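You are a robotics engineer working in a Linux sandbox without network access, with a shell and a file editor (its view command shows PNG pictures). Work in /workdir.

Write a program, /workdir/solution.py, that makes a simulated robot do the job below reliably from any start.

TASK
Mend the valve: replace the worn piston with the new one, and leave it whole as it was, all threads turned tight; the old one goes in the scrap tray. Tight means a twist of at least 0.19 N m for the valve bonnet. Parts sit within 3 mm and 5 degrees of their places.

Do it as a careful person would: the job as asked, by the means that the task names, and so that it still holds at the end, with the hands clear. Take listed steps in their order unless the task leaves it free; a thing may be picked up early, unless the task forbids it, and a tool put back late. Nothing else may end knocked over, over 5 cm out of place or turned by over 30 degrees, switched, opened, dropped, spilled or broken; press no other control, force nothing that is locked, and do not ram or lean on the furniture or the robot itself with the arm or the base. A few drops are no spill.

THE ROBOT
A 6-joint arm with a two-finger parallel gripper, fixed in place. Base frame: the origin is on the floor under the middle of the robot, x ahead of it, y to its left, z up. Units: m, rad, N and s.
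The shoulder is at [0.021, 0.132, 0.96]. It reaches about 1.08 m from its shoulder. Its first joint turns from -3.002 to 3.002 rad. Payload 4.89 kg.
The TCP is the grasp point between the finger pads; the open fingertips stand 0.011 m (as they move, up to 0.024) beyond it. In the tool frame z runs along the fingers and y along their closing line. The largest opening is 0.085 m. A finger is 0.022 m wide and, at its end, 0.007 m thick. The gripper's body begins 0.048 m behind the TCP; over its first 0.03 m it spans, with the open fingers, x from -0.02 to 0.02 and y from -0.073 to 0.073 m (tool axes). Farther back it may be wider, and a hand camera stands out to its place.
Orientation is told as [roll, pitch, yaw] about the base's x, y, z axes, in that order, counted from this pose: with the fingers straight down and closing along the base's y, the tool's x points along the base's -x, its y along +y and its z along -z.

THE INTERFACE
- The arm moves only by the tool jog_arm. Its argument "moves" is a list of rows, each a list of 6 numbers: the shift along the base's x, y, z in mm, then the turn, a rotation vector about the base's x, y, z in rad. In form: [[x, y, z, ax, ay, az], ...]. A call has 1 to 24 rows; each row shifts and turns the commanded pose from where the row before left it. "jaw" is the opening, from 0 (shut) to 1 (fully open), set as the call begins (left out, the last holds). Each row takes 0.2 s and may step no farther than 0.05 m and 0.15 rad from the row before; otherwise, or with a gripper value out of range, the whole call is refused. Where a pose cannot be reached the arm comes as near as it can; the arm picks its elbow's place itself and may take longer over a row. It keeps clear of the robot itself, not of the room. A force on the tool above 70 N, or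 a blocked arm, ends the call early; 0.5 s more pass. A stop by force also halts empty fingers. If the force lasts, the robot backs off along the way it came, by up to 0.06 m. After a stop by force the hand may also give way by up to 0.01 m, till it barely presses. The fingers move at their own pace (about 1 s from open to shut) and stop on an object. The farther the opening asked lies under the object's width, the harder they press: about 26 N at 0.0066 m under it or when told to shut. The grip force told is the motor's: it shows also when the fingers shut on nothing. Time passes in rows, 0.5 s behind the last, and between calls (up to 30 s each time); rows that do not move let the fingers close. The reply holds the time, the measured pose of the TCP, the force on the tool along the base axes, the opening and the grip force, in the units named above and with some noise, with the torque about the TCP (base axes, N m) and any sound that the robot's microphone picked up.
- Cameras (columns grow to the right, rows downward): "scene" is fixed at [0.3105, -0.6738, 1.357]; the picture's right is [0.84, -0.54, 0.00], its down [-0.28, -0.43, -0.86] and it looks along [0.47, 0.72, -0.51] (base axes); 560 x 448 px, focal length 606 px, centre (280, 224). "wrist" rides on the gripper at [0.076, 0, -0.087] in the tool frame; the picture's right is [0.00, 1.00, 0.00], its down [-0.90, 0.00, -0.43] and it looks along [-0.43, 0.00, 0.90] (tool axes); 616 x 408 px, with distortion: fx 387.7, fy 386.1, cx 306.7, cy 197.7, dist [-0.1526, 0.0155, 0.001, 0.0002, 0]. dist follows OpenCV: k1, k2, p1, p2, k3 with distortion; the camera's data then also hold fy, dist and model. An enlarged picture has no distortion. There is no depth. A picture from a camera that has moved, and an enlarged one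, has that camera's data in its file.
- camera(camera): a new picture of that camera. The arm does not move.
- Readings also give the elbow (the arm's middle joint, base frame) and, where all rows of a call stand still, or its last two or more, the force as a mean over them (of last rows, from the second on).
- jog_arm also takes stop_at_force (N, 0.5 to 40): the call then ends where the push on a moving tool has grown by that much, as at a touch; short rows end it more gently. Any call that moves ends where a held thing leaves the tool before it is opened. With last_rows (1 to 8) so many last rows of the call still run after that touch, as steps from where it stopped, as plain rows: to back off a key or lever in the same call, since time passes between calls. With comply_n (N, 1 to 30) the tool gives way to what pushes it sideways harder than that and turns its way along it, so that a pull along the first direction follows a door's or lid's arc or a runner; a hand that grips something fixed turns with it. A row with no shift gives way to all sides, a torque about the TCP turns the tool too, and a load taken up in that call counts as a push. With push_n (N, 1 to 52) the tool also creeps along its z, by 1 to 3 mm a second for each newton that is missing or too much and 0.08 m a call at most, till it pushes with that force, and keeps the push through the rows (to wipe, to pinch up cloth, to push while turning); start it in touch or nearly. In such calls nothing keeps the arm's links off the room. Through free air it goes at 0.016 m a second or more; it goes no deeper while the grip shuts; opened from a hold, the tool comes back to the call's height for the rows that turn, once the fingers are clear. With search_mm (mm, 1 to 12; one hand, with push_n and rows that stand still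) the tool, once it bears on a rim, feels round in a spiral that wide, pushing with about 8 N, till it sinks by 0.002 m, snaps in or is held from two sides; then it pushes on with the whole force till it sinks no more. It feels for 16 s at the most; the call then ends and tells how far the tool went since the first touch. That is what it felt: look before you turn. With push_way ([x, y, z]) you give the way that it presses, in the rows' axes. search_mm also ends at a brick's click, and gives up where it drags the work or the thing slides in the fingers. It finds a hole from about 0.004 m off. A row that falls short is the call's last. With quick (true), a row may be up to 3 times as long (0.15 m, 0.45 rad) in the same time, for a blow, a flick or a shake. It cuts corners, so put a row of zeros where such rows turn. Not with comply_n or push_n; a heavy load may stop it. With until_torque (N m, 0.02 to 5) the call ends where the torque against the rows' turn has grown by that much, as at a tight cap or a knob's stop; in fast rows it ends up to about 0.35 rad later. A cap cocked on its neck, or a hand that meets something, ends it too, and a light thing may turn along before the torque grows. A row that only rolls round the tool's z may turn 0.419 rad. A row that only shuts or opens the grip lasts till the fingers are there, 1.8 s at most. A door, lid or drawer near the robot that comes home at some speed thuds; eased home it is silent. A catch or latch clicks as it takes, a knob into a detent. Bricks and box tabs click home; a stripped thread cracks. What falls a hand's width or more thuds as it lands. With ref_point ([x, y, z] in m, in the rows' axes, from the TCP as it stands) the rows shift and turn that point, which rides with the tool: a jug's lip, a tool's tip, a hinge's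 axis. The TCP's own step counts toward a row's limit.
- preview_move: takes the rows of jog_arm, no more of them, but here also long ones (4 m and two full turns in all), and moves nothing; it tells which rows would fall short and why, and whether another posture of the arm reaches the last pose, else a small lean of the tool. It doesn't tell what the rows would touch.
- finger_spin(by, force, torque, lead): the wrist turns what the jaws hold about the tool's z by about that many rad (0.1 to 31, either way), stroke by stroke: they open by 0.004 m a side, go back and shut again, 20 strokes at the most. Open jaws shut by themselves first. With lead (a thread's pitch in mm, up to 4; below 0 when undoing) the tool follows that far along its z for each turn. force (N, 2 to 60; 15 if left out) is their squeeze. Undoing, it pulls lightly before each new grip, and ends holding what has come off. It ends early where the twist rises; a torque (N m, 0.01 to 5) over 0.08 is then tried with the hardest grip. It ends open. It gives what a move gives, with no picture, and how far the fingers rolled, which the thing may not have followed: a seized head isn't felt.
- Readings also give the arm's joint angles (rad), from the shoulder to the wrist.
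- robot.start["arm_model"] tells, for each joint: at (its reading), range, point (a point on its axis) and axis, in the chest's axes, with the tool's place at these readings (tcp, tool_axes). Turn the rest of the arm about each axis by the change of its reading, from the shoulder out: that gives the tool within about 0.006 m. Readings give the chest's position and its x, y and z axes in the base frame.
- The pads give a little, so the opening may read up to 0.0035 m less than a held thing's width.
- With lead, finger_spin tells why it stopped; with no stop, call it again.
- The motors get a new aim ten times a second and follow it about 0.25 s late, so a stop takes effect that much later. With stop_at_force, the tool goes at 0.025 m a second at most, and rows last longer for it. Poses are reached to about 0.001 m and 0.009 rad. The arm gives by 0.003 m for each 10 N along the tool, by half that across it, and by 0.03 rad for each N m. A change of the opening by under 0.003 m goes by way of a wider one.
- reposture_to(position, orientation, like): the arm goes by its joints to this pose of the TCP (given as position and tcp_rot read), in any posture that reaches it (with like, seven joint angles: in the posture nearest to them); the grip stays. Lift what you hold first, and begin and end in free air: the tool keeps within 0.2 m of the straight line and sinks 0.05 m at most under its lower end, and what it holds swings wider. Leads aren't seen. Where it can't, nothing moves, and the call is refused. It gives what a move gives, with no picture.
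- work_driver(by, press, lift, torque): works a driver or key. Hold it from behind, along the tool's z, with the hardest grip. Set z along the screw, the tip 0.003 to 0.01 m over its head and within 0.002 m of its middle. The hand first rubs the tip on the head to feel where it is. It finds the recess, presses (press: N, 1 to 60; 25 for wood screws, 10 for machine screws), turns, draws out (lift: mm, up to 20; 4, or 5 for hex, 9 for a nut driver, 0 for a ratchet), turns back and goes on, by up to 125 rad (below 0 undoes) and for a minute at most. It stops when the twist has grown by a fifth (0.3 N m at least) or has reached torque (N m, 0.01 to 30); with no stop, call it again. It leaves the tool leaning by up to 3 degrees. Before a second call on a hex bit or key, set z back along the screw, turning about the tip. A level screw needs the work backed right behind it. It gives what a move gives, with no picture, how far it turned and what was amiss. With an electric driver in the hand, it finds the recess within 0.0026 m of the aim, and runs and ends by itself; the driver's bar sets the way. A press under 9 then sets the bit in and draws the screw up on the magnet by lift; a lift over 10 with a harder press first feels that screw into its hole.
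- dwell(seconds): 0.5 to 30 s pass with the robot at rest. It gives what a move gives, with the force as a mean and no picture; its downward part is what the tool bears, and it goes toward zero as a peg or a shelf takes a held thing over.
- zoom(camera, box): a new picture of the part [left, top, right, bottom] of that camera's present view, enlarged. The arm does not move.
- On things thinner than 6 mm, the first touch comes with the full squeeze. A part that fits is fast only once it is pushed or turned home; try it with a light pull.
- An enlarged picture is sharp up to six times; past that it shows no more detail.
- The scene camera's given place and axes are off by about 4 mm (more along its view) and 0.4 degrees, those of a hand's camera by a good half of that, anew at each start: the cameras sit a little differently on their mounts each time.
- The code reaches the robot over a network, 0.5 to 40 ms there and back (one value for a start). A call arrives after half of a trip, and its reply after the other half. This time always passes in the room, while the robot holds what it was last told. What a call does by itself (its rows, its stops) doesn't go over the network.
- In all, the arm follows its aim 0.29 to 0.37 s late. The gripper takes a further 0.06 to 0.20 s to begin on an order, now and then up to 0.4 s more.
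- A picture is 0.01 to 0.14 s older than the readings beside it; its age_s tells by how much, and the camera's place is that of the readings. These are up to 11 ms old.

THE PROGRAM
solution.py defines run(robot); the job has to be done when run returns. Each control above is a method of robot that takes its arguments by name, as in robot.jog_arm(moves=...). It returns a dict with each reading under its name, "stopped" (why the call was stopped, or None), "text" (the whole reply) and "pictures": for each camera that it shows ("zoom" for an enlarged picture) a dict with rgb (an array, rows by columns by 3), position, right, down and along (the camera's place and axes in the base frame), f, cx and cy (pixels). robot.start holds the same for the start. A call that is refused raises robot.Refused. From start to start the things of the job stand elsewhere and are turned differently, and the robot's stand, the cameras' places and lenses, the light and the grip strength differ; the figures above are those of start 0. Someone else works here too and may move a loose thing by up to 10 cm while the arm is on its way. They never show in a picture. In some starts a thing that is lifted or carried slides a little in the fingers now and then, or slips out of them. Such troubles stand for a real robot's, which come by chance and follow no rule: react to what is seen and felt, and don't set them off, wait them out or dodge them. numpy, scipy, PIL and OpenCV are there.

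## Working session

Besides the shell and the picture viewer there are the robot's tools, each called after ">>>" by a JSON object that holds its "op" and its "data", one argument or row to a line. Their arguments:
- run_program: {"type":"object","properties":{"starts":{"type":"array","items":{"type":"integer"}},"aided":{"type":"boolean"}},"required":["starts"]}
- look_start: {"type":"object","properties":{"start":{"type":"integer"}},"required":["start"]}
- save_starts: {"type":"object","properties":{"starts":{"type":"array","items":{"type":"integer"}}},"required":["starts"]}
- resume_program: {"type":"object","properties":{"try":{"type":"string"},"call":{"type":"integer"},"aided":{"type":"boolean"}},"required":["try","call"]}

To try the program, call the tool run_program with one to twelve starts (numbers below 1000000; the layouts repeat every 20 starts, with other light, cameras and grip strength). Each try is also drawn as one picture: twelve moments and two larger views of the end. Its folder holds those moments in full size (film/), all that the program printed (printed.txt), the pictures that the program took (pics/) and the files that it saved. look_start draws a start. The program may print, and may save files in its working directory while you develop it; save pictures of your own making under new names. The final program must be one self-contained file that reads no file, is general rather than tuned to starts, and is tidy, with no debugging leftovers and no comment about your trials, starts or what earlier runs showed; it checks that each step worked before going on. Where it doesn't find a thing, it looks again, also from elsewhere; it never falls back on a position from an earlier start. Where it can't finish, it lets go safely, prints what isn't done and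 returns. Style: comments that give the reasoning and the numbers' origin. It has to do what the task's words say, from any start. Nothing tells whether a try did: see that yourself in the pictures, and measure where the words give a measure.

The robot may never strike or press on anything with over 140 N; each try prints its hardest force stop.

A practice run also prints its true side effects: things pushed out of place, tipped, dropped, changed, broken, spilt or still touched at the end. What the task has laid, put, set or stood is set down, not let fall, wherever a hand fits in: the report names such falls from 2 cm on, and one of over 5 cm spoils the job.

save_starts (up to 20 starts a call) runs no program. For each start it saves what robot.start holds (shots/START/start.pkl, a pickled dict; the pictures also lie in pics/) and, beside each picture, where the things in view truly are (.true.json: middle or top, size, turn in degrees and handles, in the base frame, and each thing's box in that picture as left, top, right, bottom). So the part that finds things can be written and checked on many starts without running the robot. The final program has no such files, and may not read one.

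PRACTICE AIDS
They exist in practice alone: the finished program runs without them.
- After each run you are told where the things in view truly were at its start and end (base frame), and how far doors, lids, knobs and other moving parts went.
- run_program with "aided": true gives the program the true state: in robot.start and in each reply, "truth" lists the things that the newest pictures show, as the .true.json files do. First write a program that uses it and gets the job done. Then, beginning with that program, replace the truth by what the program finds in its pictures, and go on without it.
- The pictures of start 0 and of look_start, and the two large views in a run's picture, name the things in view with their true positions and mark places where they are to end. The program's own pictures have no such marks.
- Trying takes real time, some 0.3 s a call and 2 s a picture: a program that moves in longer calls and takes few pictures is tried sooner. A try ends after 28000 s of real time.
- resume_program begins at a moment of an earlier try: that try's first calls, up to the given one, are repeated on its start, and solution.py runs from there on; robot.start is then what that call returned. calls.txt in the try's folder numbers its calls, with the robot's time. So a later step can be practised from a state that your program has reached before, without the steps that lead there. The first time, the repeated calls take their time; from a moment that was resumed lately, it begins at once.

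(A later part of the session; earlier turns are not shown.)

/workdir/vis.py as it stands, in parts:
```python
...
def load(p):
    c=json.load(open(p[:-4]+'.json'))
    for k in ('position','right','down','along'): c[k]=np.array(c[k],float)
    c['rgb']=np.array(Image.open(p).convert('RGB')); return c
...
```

```bash
cd /workdir; python3 - <<'EOF'
import glob,re
for f in sorted(glob.glob('runs/01[01]*/printed.txt')):
    for l in open(f):
        m=re.search(r'foot-tcp \[(.*)\] tilt (\d+)',l)
        if m and ('before' in l or 'tray' in l or 'lifted' in l or 'gripped' in l):
            v=[float(x) for x in m.group(1).split()]
            if max(map(abs,v))>1.7 or int(m.group(2))>1: print(f[5:17],l.strip())
        if 'MOVED' in l and 'lost' not in l: print(f[5:17],l.strip()[:400])
        if 'not seen' in l: print(f[5:17],l.strip())
EOF
tail -n 7 runs/011_start9/calls.txt; tail -n 8 runs/011_start11/calls.txt;  tail -n 8 runs/011_start15/calls.txt; tail -n 10 runs/010_start1/calls.txt
```

```text
011_start16/ before insert new piston foot-tcp [-0.5  1.   1.8] tilt 1 t 157.7
94 132.2 s camera
95 133.9 s jog_arm
96 133.9 s camera
97 136.0 s jog_arm
98 137.3 s jog_arm
99 137.3 s camera
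100 137.4 s camera
20 22.8 s jog_arm
21 23.9 s jog_arm
22 26.1 s jog_arm
23 26.1 s camera
24 28.2 s jog_arm
25 29.4 s jog_arm
26 29.4 s camera
27 29.4 s camera
20 25.1 s jog_arm
21 26.1 s jog_arm
22 28.5 s jog_arm
23 28.5 s camera
24 30.6 s jog_arm
25 31.8 s jog_arm
26 31.8 s camera
27 31.8 s camera
61 95.3 s jog_arm
62 96.3 s jog_arm
63 98.4 s jog_arm
64 98.5 s camera
65 100.8 s jog_arm
66 100.8 s camera
67 102.9 s jog_arm
68 104.1 s jog_arm
69 104.2 s camera
70 104.2 s camera
```

```bash
cd /workdir && ls && cat aided.py && cat vis.py && cat showlog.py && cat mont.py
```

```text
aided.py
dev.py
exp.py
g1.py
last.sh
mont.py
pics
runs
shots
showlog.py
solution.py
start0
v
vis.py
import numpy as np, math, pickle
from scipy.spatial.transform import Rotation as Rot
np.set_printoptions(precision=4,suppress=True,linewidth=200)
T=0.74
PART={'push knob':dict(h=0.0255,w=0.046,seat=0.096,H=0.024),'chrome rose':dict(h=0.040,w=0.050,seat=0.066,H=0.029),
 'valve bonnet':dict(h=0.040,w=0.038,seat=0.066,H=0.05),'valve spring':dict(h=0.037,w=0.026,seat=0.060,H=0.026),
 'worn piston':dict(h=0.071,w=0.016,seat=0.026,H=0.062),'new piston':dict(h=0.071,w=0.016,seat=0.026,H=0.062)}
class Lost(Exception): pass
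class A:
    def __init__(s,robot):
        s.r=robot; s.last=robot.start; s.cp=s.p.copy(); s.cR=s.R; s.log=[]; s.known={t['name']:t for t in robot.start['truth']}; s.held=None
    @property
    def p(s): return np.array(s.last['position'])
    @property
    def R(s): return Rot.from_euler('xyz',s.last['tcp_rot'])
    def say(s,tag):
        r=s.last; print(tag,'t',r['t'],'p',r['position'],r['tcp_rot'],'F',r['ft_force'],'T',r['wrist_torque'],'o',r['opening'],'g',r['grasp_force'])
    def jog(s,rows,**k):
        rows=np.array(rows,float); r=s.last=s.r.jog_arm(moves=rows.tolist(),**k)
        ex=[l for l in r['text'].split('\n') if l.split(':')[0] not in ('t','position','tcp_rot','ft_force','wrist_torque','opening','grasp_force','joint angles','elbow','chest position','chest axes','mean force') and not l.startswith('joints allow') and 'as much as was asked' not in l]
        if ex: s.say('  !! %s keys %s'%(ex,[k for k in r if k not in s.r.start]))
        if r['stopped']:
            d=rows[:,:3].sum(0)/1000; n=np.linalg.norm(d)
            if 'as much as was asked' in r['stopped']: s.cp=s.cp+d/n*((s.p-s.cp)@d/n)
            else: s.cp=s.p.copy(); s.cR=s.R
        else:
            for row in rows: s.cp=s.cp+row[:3]/1000; s.cR=Rot.from_rotvec(row[3:])*s.cR
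        if s.held and r['opening']<PART[s.held]['w']-0.006 or (s.held and r['stopped'] and 'asked' not in r['stopped']):
            s.say('LOST '+s.held); h=s.held; s.held=None; raise Lost(h)
        return r
    def rows(s,pts,R=None,step=0.045):
        out=[]; p=s.cp; cR=s.cR
        for q in pts:
            d=np.array(q)-p; rv=np.zeros(3) if R is None else (R*cR.inv()).as_rotvec()
            if np.linalg.norm(d)<1e-4 and np.linalg.norm(rv)<1e-3: continue
            n=max(1,math.ceil(np.linalg.norm(d)/step),math.ceil(np.linalg.norm(rv)/0.145))
            out+=[list(d*1000/n)+list(rv/n)]*n; p=np.array(q); cR=cR if R is None else R
        return out
    def go(s,*pts,R=Rot.identity(),step=0.045,**k):
        rows=s.rows(pts,R,step)+[[0]*6]
        for i in range(0,len(rows),24): s.jog(rows[i:i+24],**k)
    def settle(s,p,tol=0.0005):
        for i in range(3):
            e=np.array(p)-s.p
            if np.abs(e[:2]).max()<tol and abs(e[2])<0.001: break
            s.jog([list(e*800)+[0,0,0]])
    def spin(s,ang,dz=0,**k):
        n=math.ceil(abs(ang)/0.41); return s.jog([[0,0,dz/n,0,0,ang/n]]*n,**k)
    def dz(s,mm,n=1,**k): return s.jog([[0,0,mm/n,0,0,0]]*n,**k)
    def jaw(s,w): return s.jog([[0]*6],jaw=min(1,max(0,w/0.085)))
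    def cam(s,tag,c='wrist',name=None):
        r=s.r.camera(camera=c)
        for t in r['truth']:
            old=s.known.get(t['name'])
            if old and 'centre' in t and t['name'] not in (name,s.held) and np.linalg.norm(np.subtract(t['centre'],old['centre']))>0.008: print('  MOVED',tag,old,t)
            s.known[t['name']]=t
        s.log.append(dict(tag=tag,pic=r['pictures'][c],cam=c,truth=r['truth'],last={k:v for k,v in s.last.items() if k not in('pictures','truth')},held=s.held,name=name))
        if name:
            t=[t for t in r['truth'] if t['name']==name]
            if t: print('  ',tag,name,'foot-tcp',np.round((np.array(t[0]['centre'])-[0,0,PART[name]['H']/2]-s.p+[0,0,PART[name]['h']])*1000,1),'tilt',t[0]['tilt'],'t',s.last['t'])
            else: print('  ',tag,name,'not seen')
    def xy(s,name): return np.array((s.known[name].get('centre') or s.known[name]['top'])[:2])
    def over(s,xy,z,zt=0.91,**k):
        zt=max(zt,s.cp[2],z); s.go([*s.cp[:2],zt],[*xy,zt],[*xy,z],**k)
    def grip(s,name,xy,foot):
        P=PART[name]; g=[*xy,foot+P['h']]
        s.go([*xy,s.cp[2]],[*xy,g[2]+0.008],jaw=min(1,(P['w']+0.024)/0.085)); s.go(g); s.settle(g); s.jaw(0); s.say('grip '+name)
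        if abs(s.last['opening']-P['w'])>0.004: raise Lost(name)
        s.held=name
    def release(s):
        w=PART[s.held]['w']; n=s.held; s.held=None; s.jaw(w+0.02); s.go(s.cp+[0,0,0.06]); s.cam('released',name=n)
    def pick(s,name):
        for i in range(3):
            xy=s.xy(name); s.over(xy,T+PART[name]['h']+0.07,jaw=1); s.cam('look',name=name)
            if np.linalg.norm(xy-s.xy(name))<0.01: break
            print('  MOVED',name,xy,s.xy(name))
        s.grip(name,s.xy(name),T); s.cam('gripped',name=name)
    def put(s,xy,foot=T):
        P=PART[s.held]; s.over(xy,foot+P['h']+0.02); s.cam('before put',name=s.held); s.dz(-30,15,stop_at_force=3); s.say('put %.4f'%(s.p[2]-foot-P['h'])); s.release()
    def insert(s,V,clear,force=4):
        P=PART[s.held]; z=T+P['seat']+P['h']; s.over(V,z+clear); s.settle([*V,z+clear]); s.cam('before insert',name=s.held)
        n=min(24,math.ceil((clear+0.005)/0.003)); s.dz(-(clear+0.005)*1000,n,stop_at_force=force); s.say('insert %.4f'%(s.p[2]-z))
        if s.p[2]-z>0.003: raise Lost('jam')
def job(a):
    V=a.xy('push knob'); print('V',V)
    a.over(V+[-0.03,0],T+0.30,zt=1.04); a.cam('survey0')
    a.go([*V,T+0.17]); a.cam('survey1')
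    for k,sg in enumerate((1,-1)):
        R=Rot.from_rotvec([sg*0.45,0,0]); a.go(np.array([*V,T+0.04])+R.apply([0,0,0.15]),R=R); a.cam('survey%d'%(2+k))
    a.go([*V,T+0.18]); a.spin(2.2); a.cam('survey4'); a.spin(-4.4); a.cam('survey5'); a.spin(2.2)
    spots=[]; obs=[a.xy('new piston')]
    cand=[V+[x,y] for x in np.arange(-0.16,0.03,0.01) for y in np.arange(-0.05,0.35,0.01)]
    for name,r in (('valve spring',0.035),('valve bonnet',0.045),('push knob',0.045),('chrome rose',0.06)):
        ok=[c for c in cand if np.hypot(max(0,abs(c[0]-V[0])-0.05),max(0,abs(c[1]-V[1])-0.1))>r+0.02 and np.linalg.norm(c-obs[0])>r+0.06 and all(np.linalg.norm(c-q)>r+rq+0.01 for _,q,rq in spots) and np.hypot(c[0]-0.06,c[1])<0.84]
        spots.append((name,min(ok,key=lambda c:np.linalg.norm(c-V)),r))
    spot={n:q for n,q,_ in spots}; print(spot)
    for name in ('push knob','chrome rose'):
        if name!='push knob': a.over(V,0.91,jaw=1); a.cam('valve')
        a.grip(name,V,T+PART[name]['seat']); a.cam('gripped',name=name); a.dz(12,4); a.dz(20,2); a.put(spot[name])
    a.over(V,0.91,jaw=1); a.cam('valve')
    a.spin(-2.85); a.go([*V,0.85],R=None,jaw=0.65); a.go([*V,0.84],R=None)
    for i in range(4):
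        if i: a.jaw(0.05); a.spin(-5.7)
        a.jaw(0); a.spin(5.7,1.8 if i<3 else 1.0); a.say('undo')
    a.held='valve bonnet'; a.dz(8,3); a.say('pull'); a.dz(25,2); a.spin(-2.85); a.cam('lifted',name=a.held); a.put(spot['valve bonnet'])
    for name in ('valve spring','worn piston'):
        a.over(V,0.90,jaw=1); a.cam('valve'); a.grip(name,V,T+PART[name]['seat']); a.cam('gripped',name=name); a.dz(50,5)
        if name=='valve spring': a.put(spot[name])
        else:
            xy=a.xy('scrap'); d=xy-[0.06,0]; r=np.linalg.norm(d); xy=xy-d/r*min(0.02,max(0,r-0.86))
            a.over(xy,0.88,zt=0.89); a.cam('tray',name=name); a.put(xy,T+0.004)
    a.over(V,0.90,jaw=1); a.cam('valve')
    a.pick('new piston'); a.insert(V,0.052); a.release()
    a.pick('valve spring'); a.insert(V,0.034); a.release()
    a.pick('valve bonnet'); a.insert(V,0.028); a.held=None; a.dz(-1)
    for i in range(5):
        if i: a.jaw(0.05); a.spin(5.7); a.jaw(0)
        ang=5.7 if i else 2.85
        r=a.spin(-ang,-ang/math.pi,until_torque=0.2); a.say('screw')
        if r['stopped']: break
    for i in range(3): a.spin(-0.1); a.say('tight')
    a.jaw(0.06); a.dz(60,2); a.spin(-a.last['tcp_rot'][2]); a.cam('released',name='valve bonnet')
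    a.pick('chrome rose'); a.insert(V,0.05); a.release()
    a.pick('push knob'); a.insert(V,0.02,8); a.release()
def run(robot):
    a=A(robot)
    try: job(a)
    except Lost as e:
        print('LOST',e); a.cam('lost0'); a.jaw(0.085); a.go(a.cp+[0,0,0.08]); a.cam('lost1'); a.cam('lost2','scene'); print([t for t in a.known.values() if t['name']==e.args[0]])
    finally: pickle.dump(a.log,open('log.pkl','wb'))
import json,numpy as np,cv2
from PIL import Image
def load(p):
    c=json.load(open(p[:-4]+'.json'))
    for k in ('position','right','down','along'): c[k]=np.array(c[k],float)
    c['rgb']=np.array(Image.open(p).convert('RGB')); return c
def proj(c,P):
    d=np.array(P)-c['position']; z=d@c['along']; x=d@c['right']/z; y=d@c['down']/z
    if c.get('dist') is not None:
        k1,k2,p1,p2,k3=c['dist']; r2=x*x+y*y; g=1+k1*r2+k2*r2*r2+k3*r2**3
        x,y=x*g+2*p1*x*y+p2*(r2+2*x*x), y*g+p1*(r2+2*y*y)+2*p2*x*y
    return np.stack([c['cx']+c['f']*x, c['cy']+c.get('fy',c['f'])*y],-1)
def ring(xy,r,z,n=90):
    a=np.linspace(0,2*np.pi,n); return np.stack([xy[0]+r*np.cos(a),xy[1]+r*np.sin(a),np.full(n,z)],-1)
def draw(c,curves,s=2,off=(0,0),gain=1.6):
    im=cv2.resize(np.clip(c['rgb']*gain,0,255).astype(np.uint8),None,fx=s,fy=s,interpolation=cv2.INTER_CUBIC)
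    for P in curves:
        for u,v in (proj(c,P)+off)*s: cv2.circle(im,(int(round(u)),int(round(v))),1,(0,255,0),-1)
    return im
import pickle,sys,numpy as np,cv2
from PIL import Image
def sheet(ims,cols,out='v/a.png',s=1.0):
    h=max(i.shape[0] for i in ims);w=max(i.shape[1] for i in ims)
    M=np.zeros((h*((len(ims)+cols-1)//cols),w*cols,3),np.uint8)
    for k,i in enumerate(ims): M[(k//cols)*h:(k//cols)*h+i.shape[0],(k%cols)*w:(k%cols)*w+i.shape[1]]=i
    if s!=1: M=cv2.resize(M,None,fx=s,fy=s,interpolation=cv2.INTER_AREA)
    Image.fromarray(M).save(out)
def lab(im,t):
    im=np.ascontiguousarray(im).copy(); cv2.putText(im,t,(4,16),0,0.55,(255,255,0),1); return im
if __name__=='__main__':
    L=pickle.load(open(f'runs/{sys.argv[1]}/log.pkl','rb'))
    idx=eval(sys.argv[2]); sheet([lab(L[i]['pic']['rgb'],f"{i} {L[i]['tag']} {L[i].get('name')}") for i in idx],int(sys.argv[3]),s=float(sys.argv[4]))
import sys
from PIL import Image, ImageDraw
def mont(files,out,cols,scale=1.0,label=True):
    ims=[Image.open(f).convert('RGB') for f in files]
    w=max(i.width for i in ims);h=max(i.height for i in ims)
    w=int(w*scale);h=int(h*scale)
    rows=(len(ims)+cols-1)//cols
    M=Image.new('RGB',(w*cols,h*rows))
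    for k,i in enumerate(ims):
        i=i.resize((int(i.width*scale),int(i.height*scale)),Image.LANCZOS)
        if label: ImageDraw.Draw(i).text((3,3),files[k][-34:],fill=(255,255,0))
        M.paste(i,((k%cols)*w,(k//cols)*h))
    M.save(out)
if __name__=='__main__':
    mont(sys.argv[4:],sys.argv[1],int(sys.argv[2]),float(sys.argv[3]))
```

```bash
cd /workdir && ls runs runs/011_start4 shots/0 shots/0/pics && cat shots/0/pics/*scene*.true.json | head -80
```

```text
runs:
002_start0
003_start0
004_start0
005_start0
006_start0
007_start0
008_start0
009_start0
010_start1
010_start2
010_start3
010_start6
011_start10
011_start11
011_start12
011_start13
011_start14
011_start15
011_start16
011_start4
011_start5
011_start7
011_start8
011_start9

runs/011_start4:
calls.txt
film
film.png
log.pkl
pics
printed.txt
solution.py

shots/0:
pics
start.pkl

shots/0/pics:
000_scene.json
000_scene.png
000_scene.true.json
000_wrist.json
000_wrist.png
000_wrist.true.json
{"time_s": 0.0, "things": [{"name": "new piston", "centre": [0.694, -0.01, 0.771], "size": [0.042, 0.042, 0.062], "yaw": 69.0, "tilt": 0, "foot_top_z": [0.74, 0.802], "box": [240, 275, 267, 316]}, {"name": "chrome rose", "centre": [0.79, 0.1, 0.821], "size": [0.104, 0.104, 0.029], "yaw": -90.0, "tilt": 0, "foot_top_z": [0.806, 0.835], "box": [238, 211, 297, 243]}, {"name": "push knob", "centre": [0.79, 0.1, 0.848], "size": [0.046, 0.046, 0.024], "yaw": -90.0, "tilt": 0, "foot_top_z": [0.836, 0.86], "box": [254, 195, 281, 219]}, {"name": "scrap", "top": [0.782, -0.239, 0.744], "size": [0.144, 0.104], "yaw": -145.0}]}
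```

```bash
cd /workdir && python mont.py v/a.png 4 0.8 $(for i in $(seq 0 19); do echo shots/$i/pics/000_scene.png; done) && python mont.py v/b.png 4 0.75 $(for i in $(seq 0 19); do echo shots/$i/pics/000_wrist.png; done)
```

```text
(no output)
```

View /workdir/v/a.png

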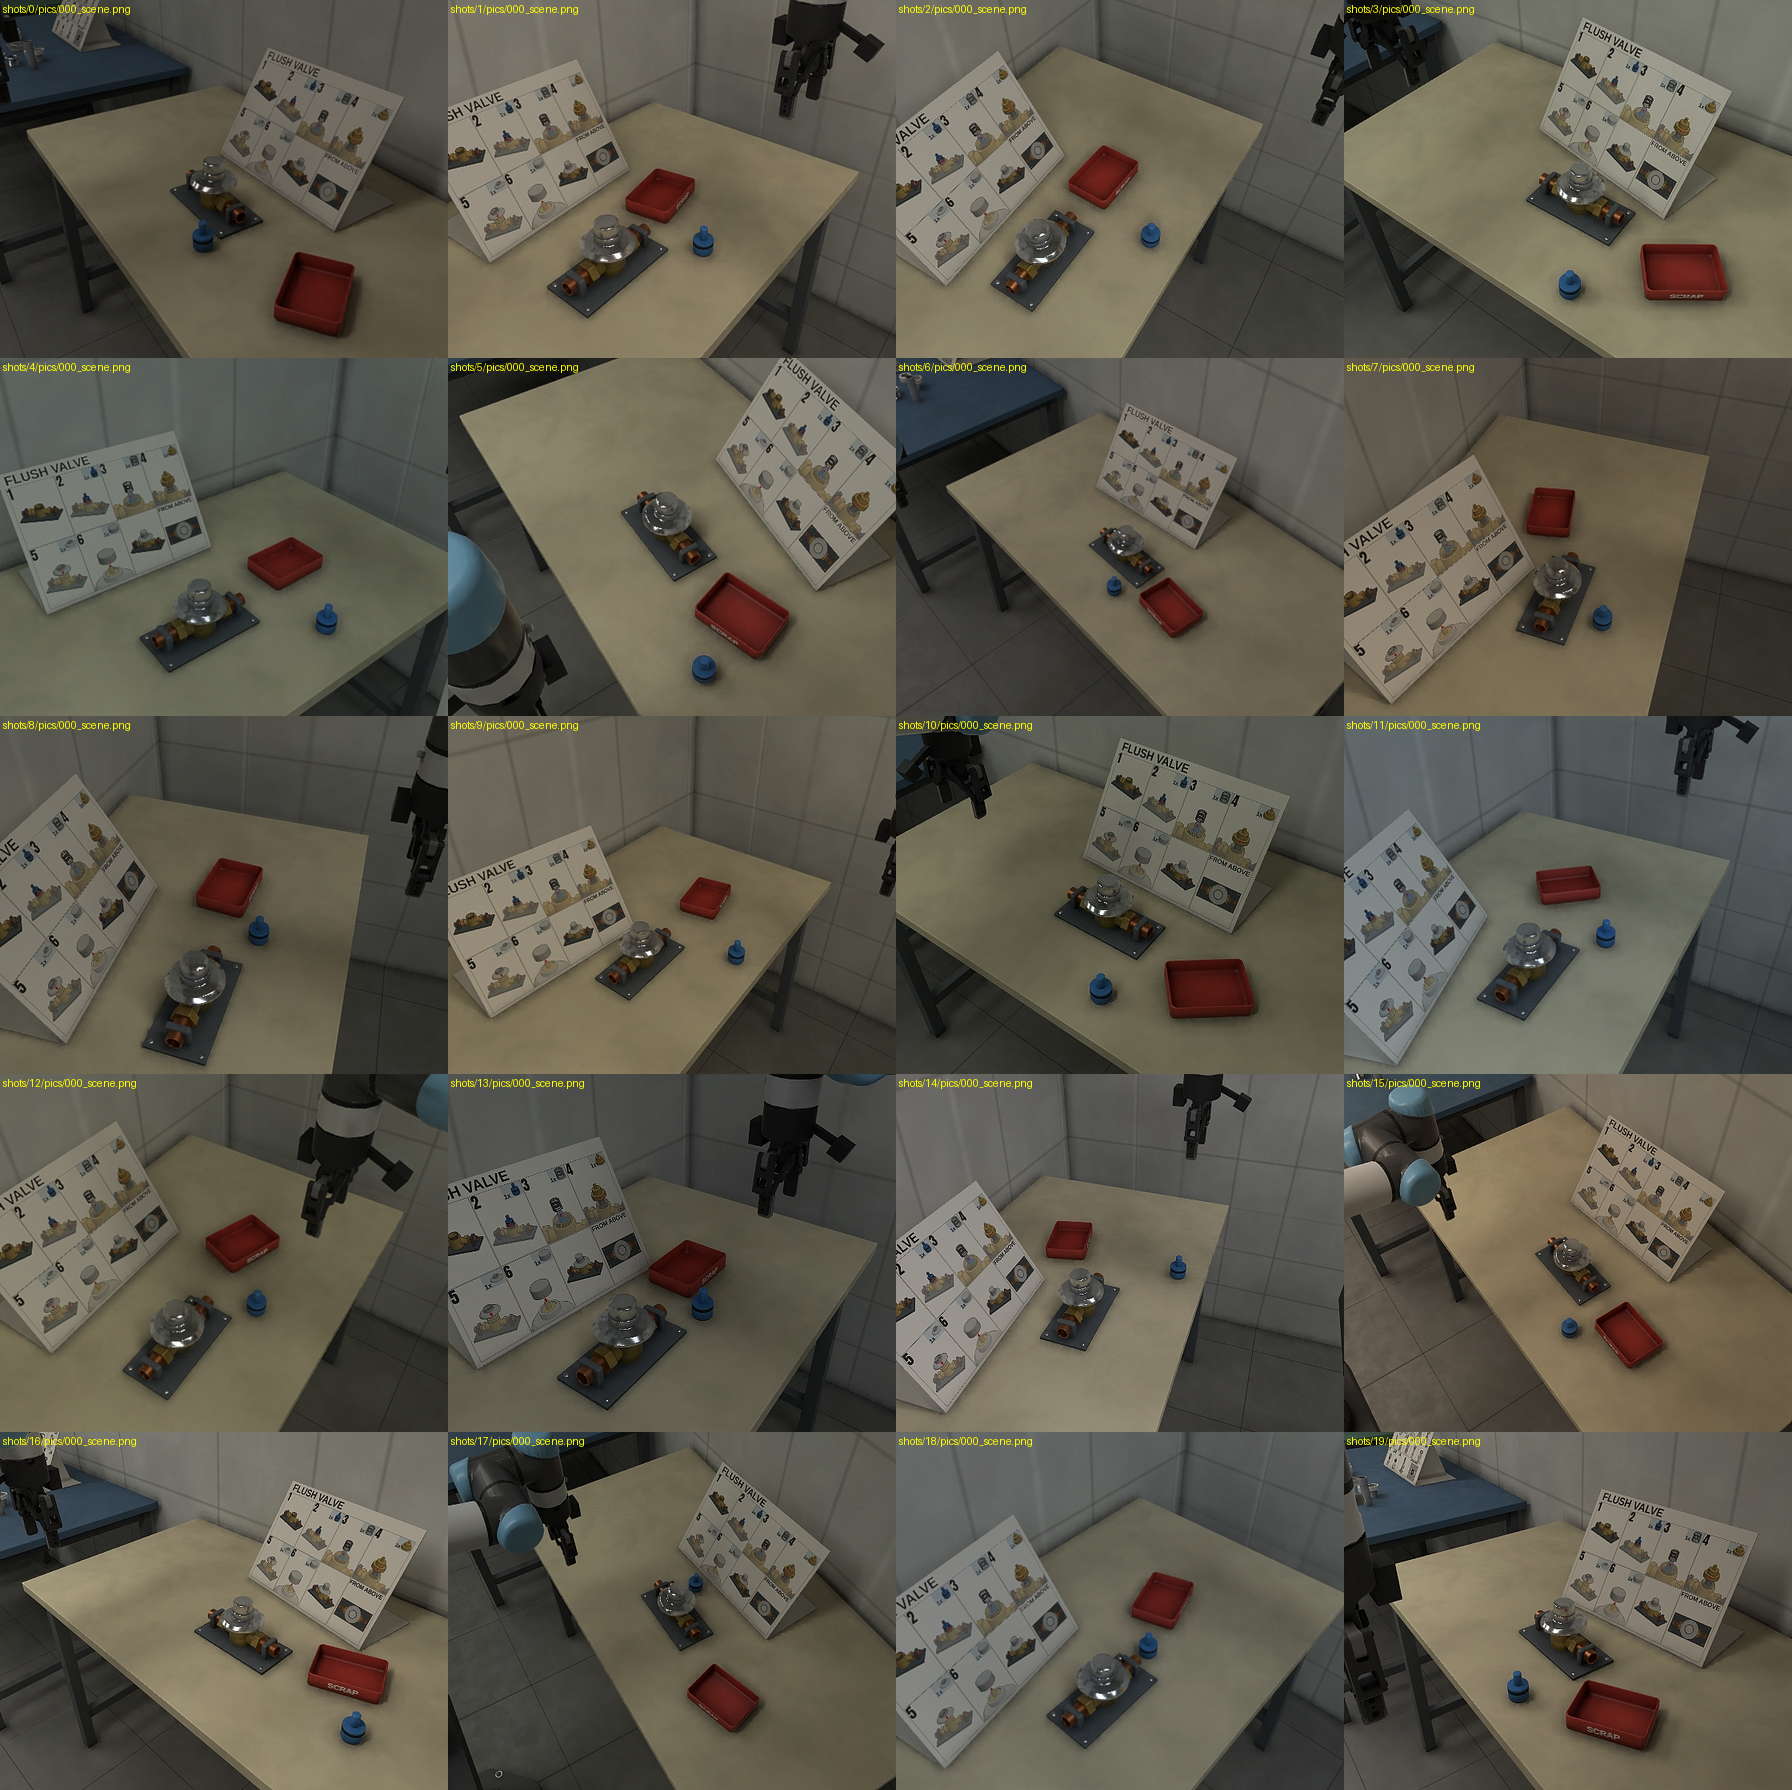

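View /workdir/v/b.png

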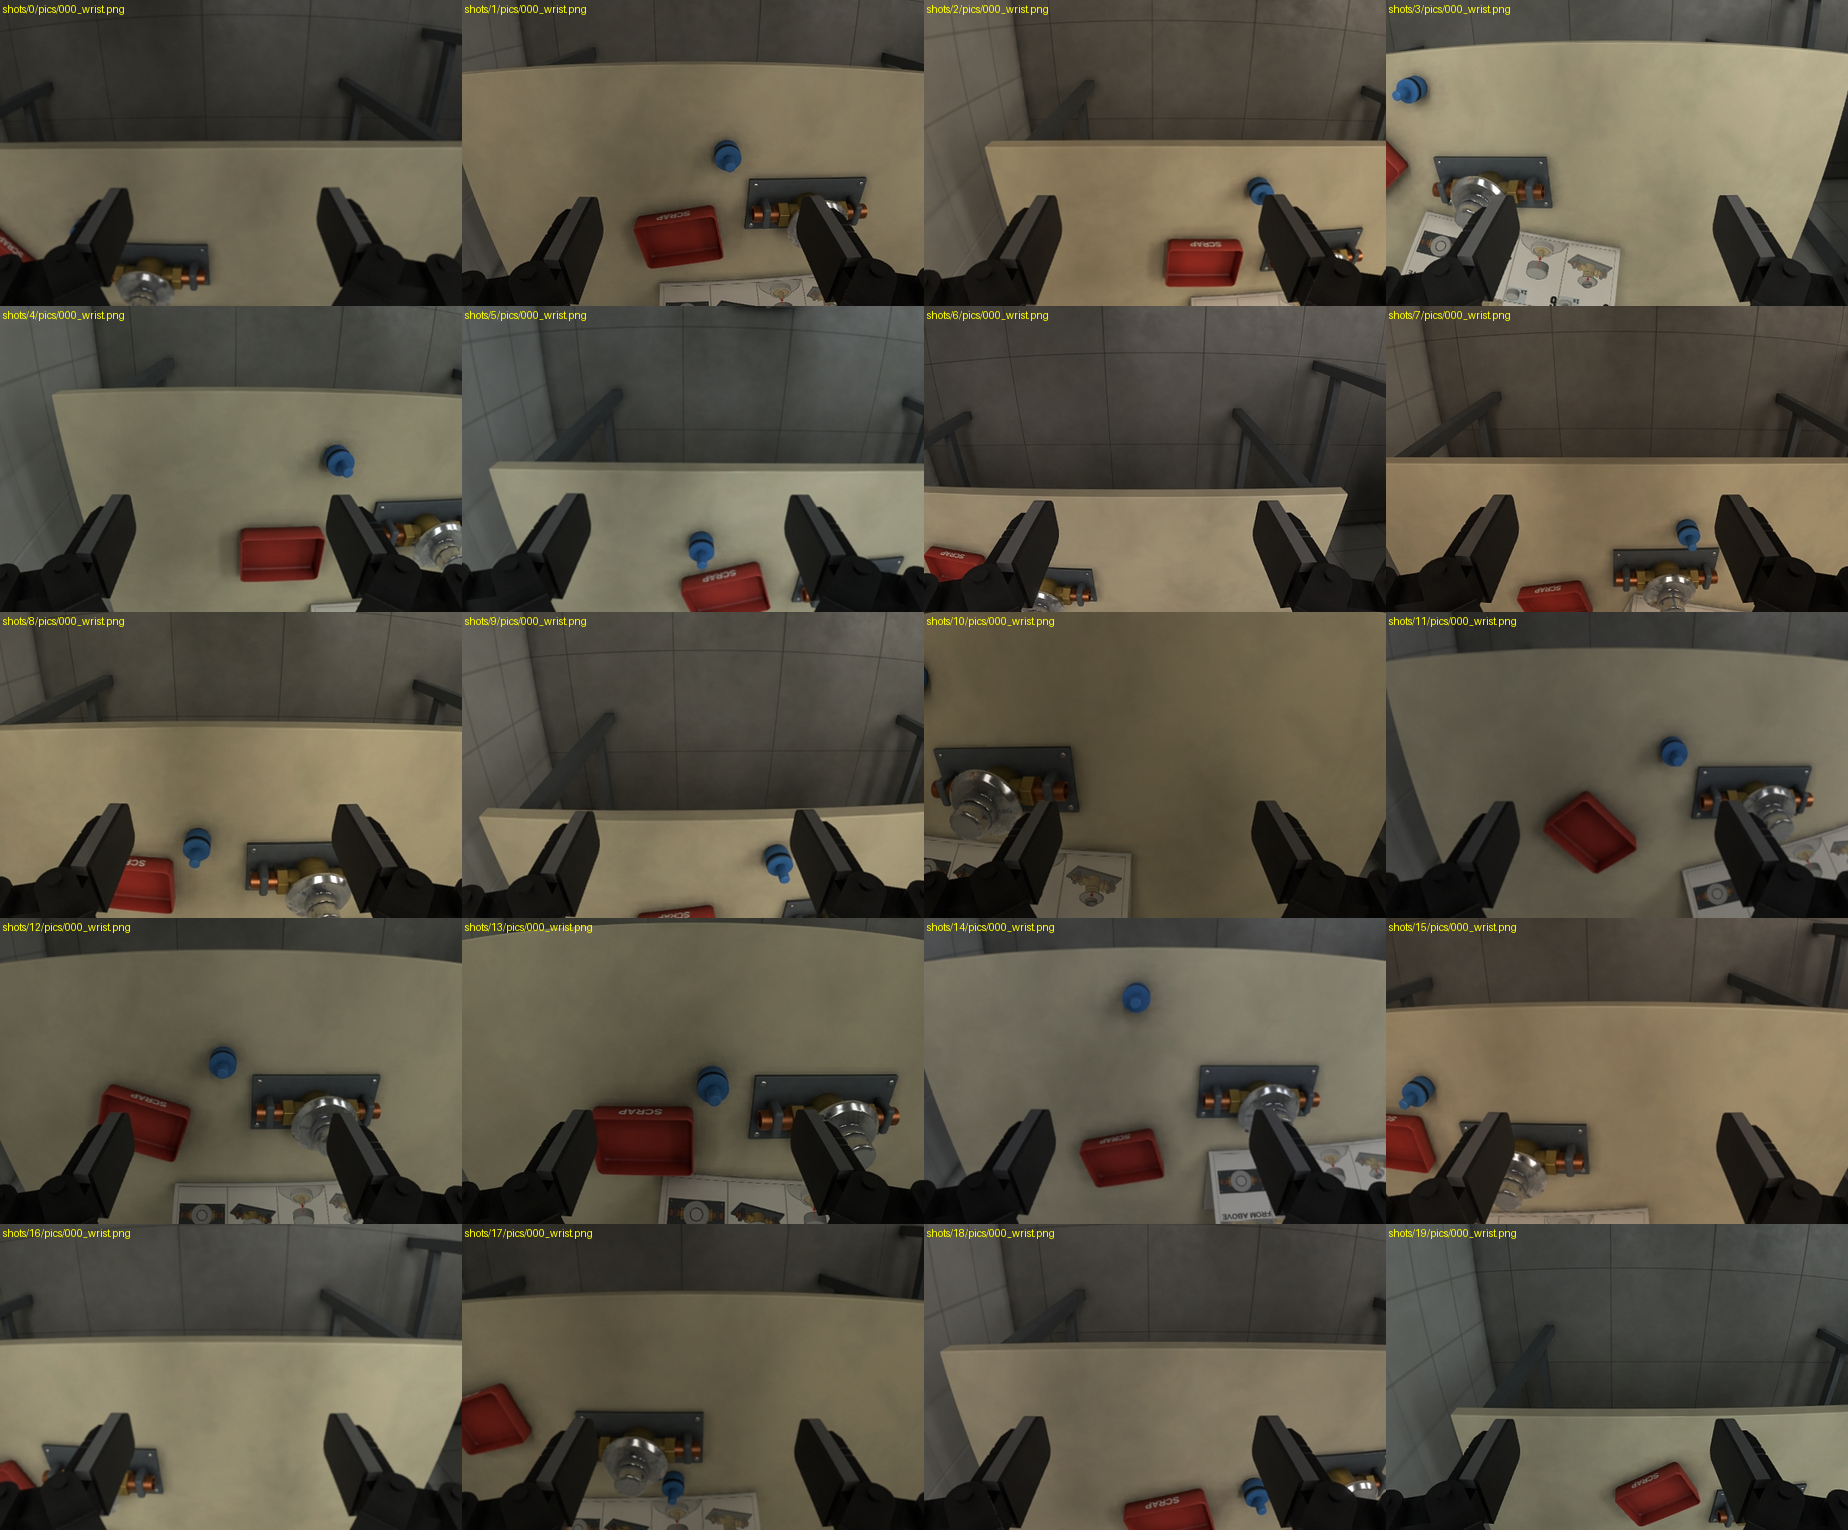

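```bash
cd /workdir && python -c "
import pickle
L=pickle.load(open('runs/010_start2/log.pkl','rb'))
print([(i,l['tag'],l['name']) for i,l in enumerate(L)])
print(L[0]['pic'].keys()); print({k:v for k,v in L[0]['pic'].items() if k!='rgb'}); print(L[0]['last'])
" && python showlog.py 010_start2 'range(0,24)' 4 0.8 && cp v/a.png v/b.png && python showlog.py 010_start2 'range(24,len(L))' 4 0.8
```

```text
[(0, 'survey0', None), (1, 'survey1', None), (2, 'survey2', None), (3, 'survey3', None), (4, 'survey4', None), (5, 'survey5', None), (6, 'gripped', 'push knob'), (7, 'before put', 'push knob'), (8, 'released', 'push knob'), (9, 'valve', None), (10, 'gripped', 'chrome rose'), (11, 'before put', 'chrome rose'), (12, 'released', 'chrome rose'), (13, 'valve', None), (14, 'lifted', 'valve bonnet'), (15, 'before put', 'valve bonnet'), (16, 'released', 'valve bonnet'), (17, 'valve', None), (18, 'gripped', 'valve spring'), (19, 'before put', 'valve spring'), (20, 'released', 'valve spring'), (21, 'valve', None), (22, 'gripped', 'worn piston'), (23, 'tray', 'worn piston'), (24, 'before put', 'worn piston'), (25, 'released', 'worn piston'), (26, 'valve', None), (27, 'look', 'new piston'), (28, 'gripped', 'new piston'), (29, 'before insert', 'new piston'), (30, 'released', 'new piston'), (31, 'look', 'valve spring'), (32, 'gripped', 'valve spring'), (33, 'before insert', 'valve spring'), (34, 'released', 'valve spring'), (35, 'look', 'valve bonnet'), (36, 'gripped', 'valve bonnet'), (37, 'before insert', 'valve bonnet'), (38, 'released', 'valve bonnet'), (39, 'look', 'chrome rose'), (40, 'gripped', 'chrome rose'), (41, 'before insert', 'chrome rose'), (42, 'released', 'chrome rose'), (43, 'look', 'push knob'), (44, 'gripped', 'push knob'), (45, 'before insert', 'push knob'), (46, 'released',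 'push knob')]
dict_keys(['position', 'right', 'down', 'along', 'f', 'cx', 'cy', 'fy', 'dist', 'model', 'age_s', 'rgb'])
{'position': array([ 0.6848, -0.0991,  1.127 ]), 'right': array([-4.e-04,  1.e+00, -2.e-04]), 'down': array([9.030e-01, 5.000e-04, 4.299e-01]), 'along': array([ 0.4299, -0.    , -0.903 ]), 'f': 387.7, 'cx': 306.7, 'cy': 197.7, 'fy': 386.1, 'dist': array([-0.1526,  0.0155,  0.001 ,  0.0002,  0.    ]), 'model': 'radial', 'age_s': 0.044}
{'stopped': None, 'text': "t: 3.5\nposition: [0.7594, -0.099, 1.04]\ntcp_rot: [0.0, 0.0, 0.0]\nft_force: [-0.9, 0.2, -0.4]\nwrist_torque: [0.04, 0.01, 0.03]\nopening: 0.0854\ngrasp_force: 0.1\njoint angles: [-0.332, 0.503, 0.0, 1.196, 1.698, 1.571, -0.332]\nelbow: [0.2549, -0.0614, 1.3307]\njoints allow a turn about the tool's z of: [3.316, -2.618]\nchest position: [0.0001, 0.0001, 0.96]\nchest axes: [[1.0, 0.0, 0.0], [0.0, 1.0, 0.0], [0.0, 0.0, 1.0]]", 't': 3.5, 'position': [0.7594, -0.099, 1.04], 'tcp_rot': [0.0, 0.0, 0.0], 'ft_force': [-0.9, 0.2, -0.4], 'wrist_torque': [0.04, 0.01, 0.03], 'opening': 0.0854, 'grasp_force': 0.1, 'joint angles': [-0.332, 0.503, 0.0, 1.196, 1.698, 1.571, -0.332], 'elbow': [0.2549, -0.0614, 1.3307], "joints allow a turn about the tool's z of": [3.316, -2.618], 'chest position': [0.0001, 0.0001, 0.96], 'chest axes': [[1.0, 0.0, 0.0], [0.0, 1.0, 0.0], [0.0, 0.0, 1.0]]}
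```

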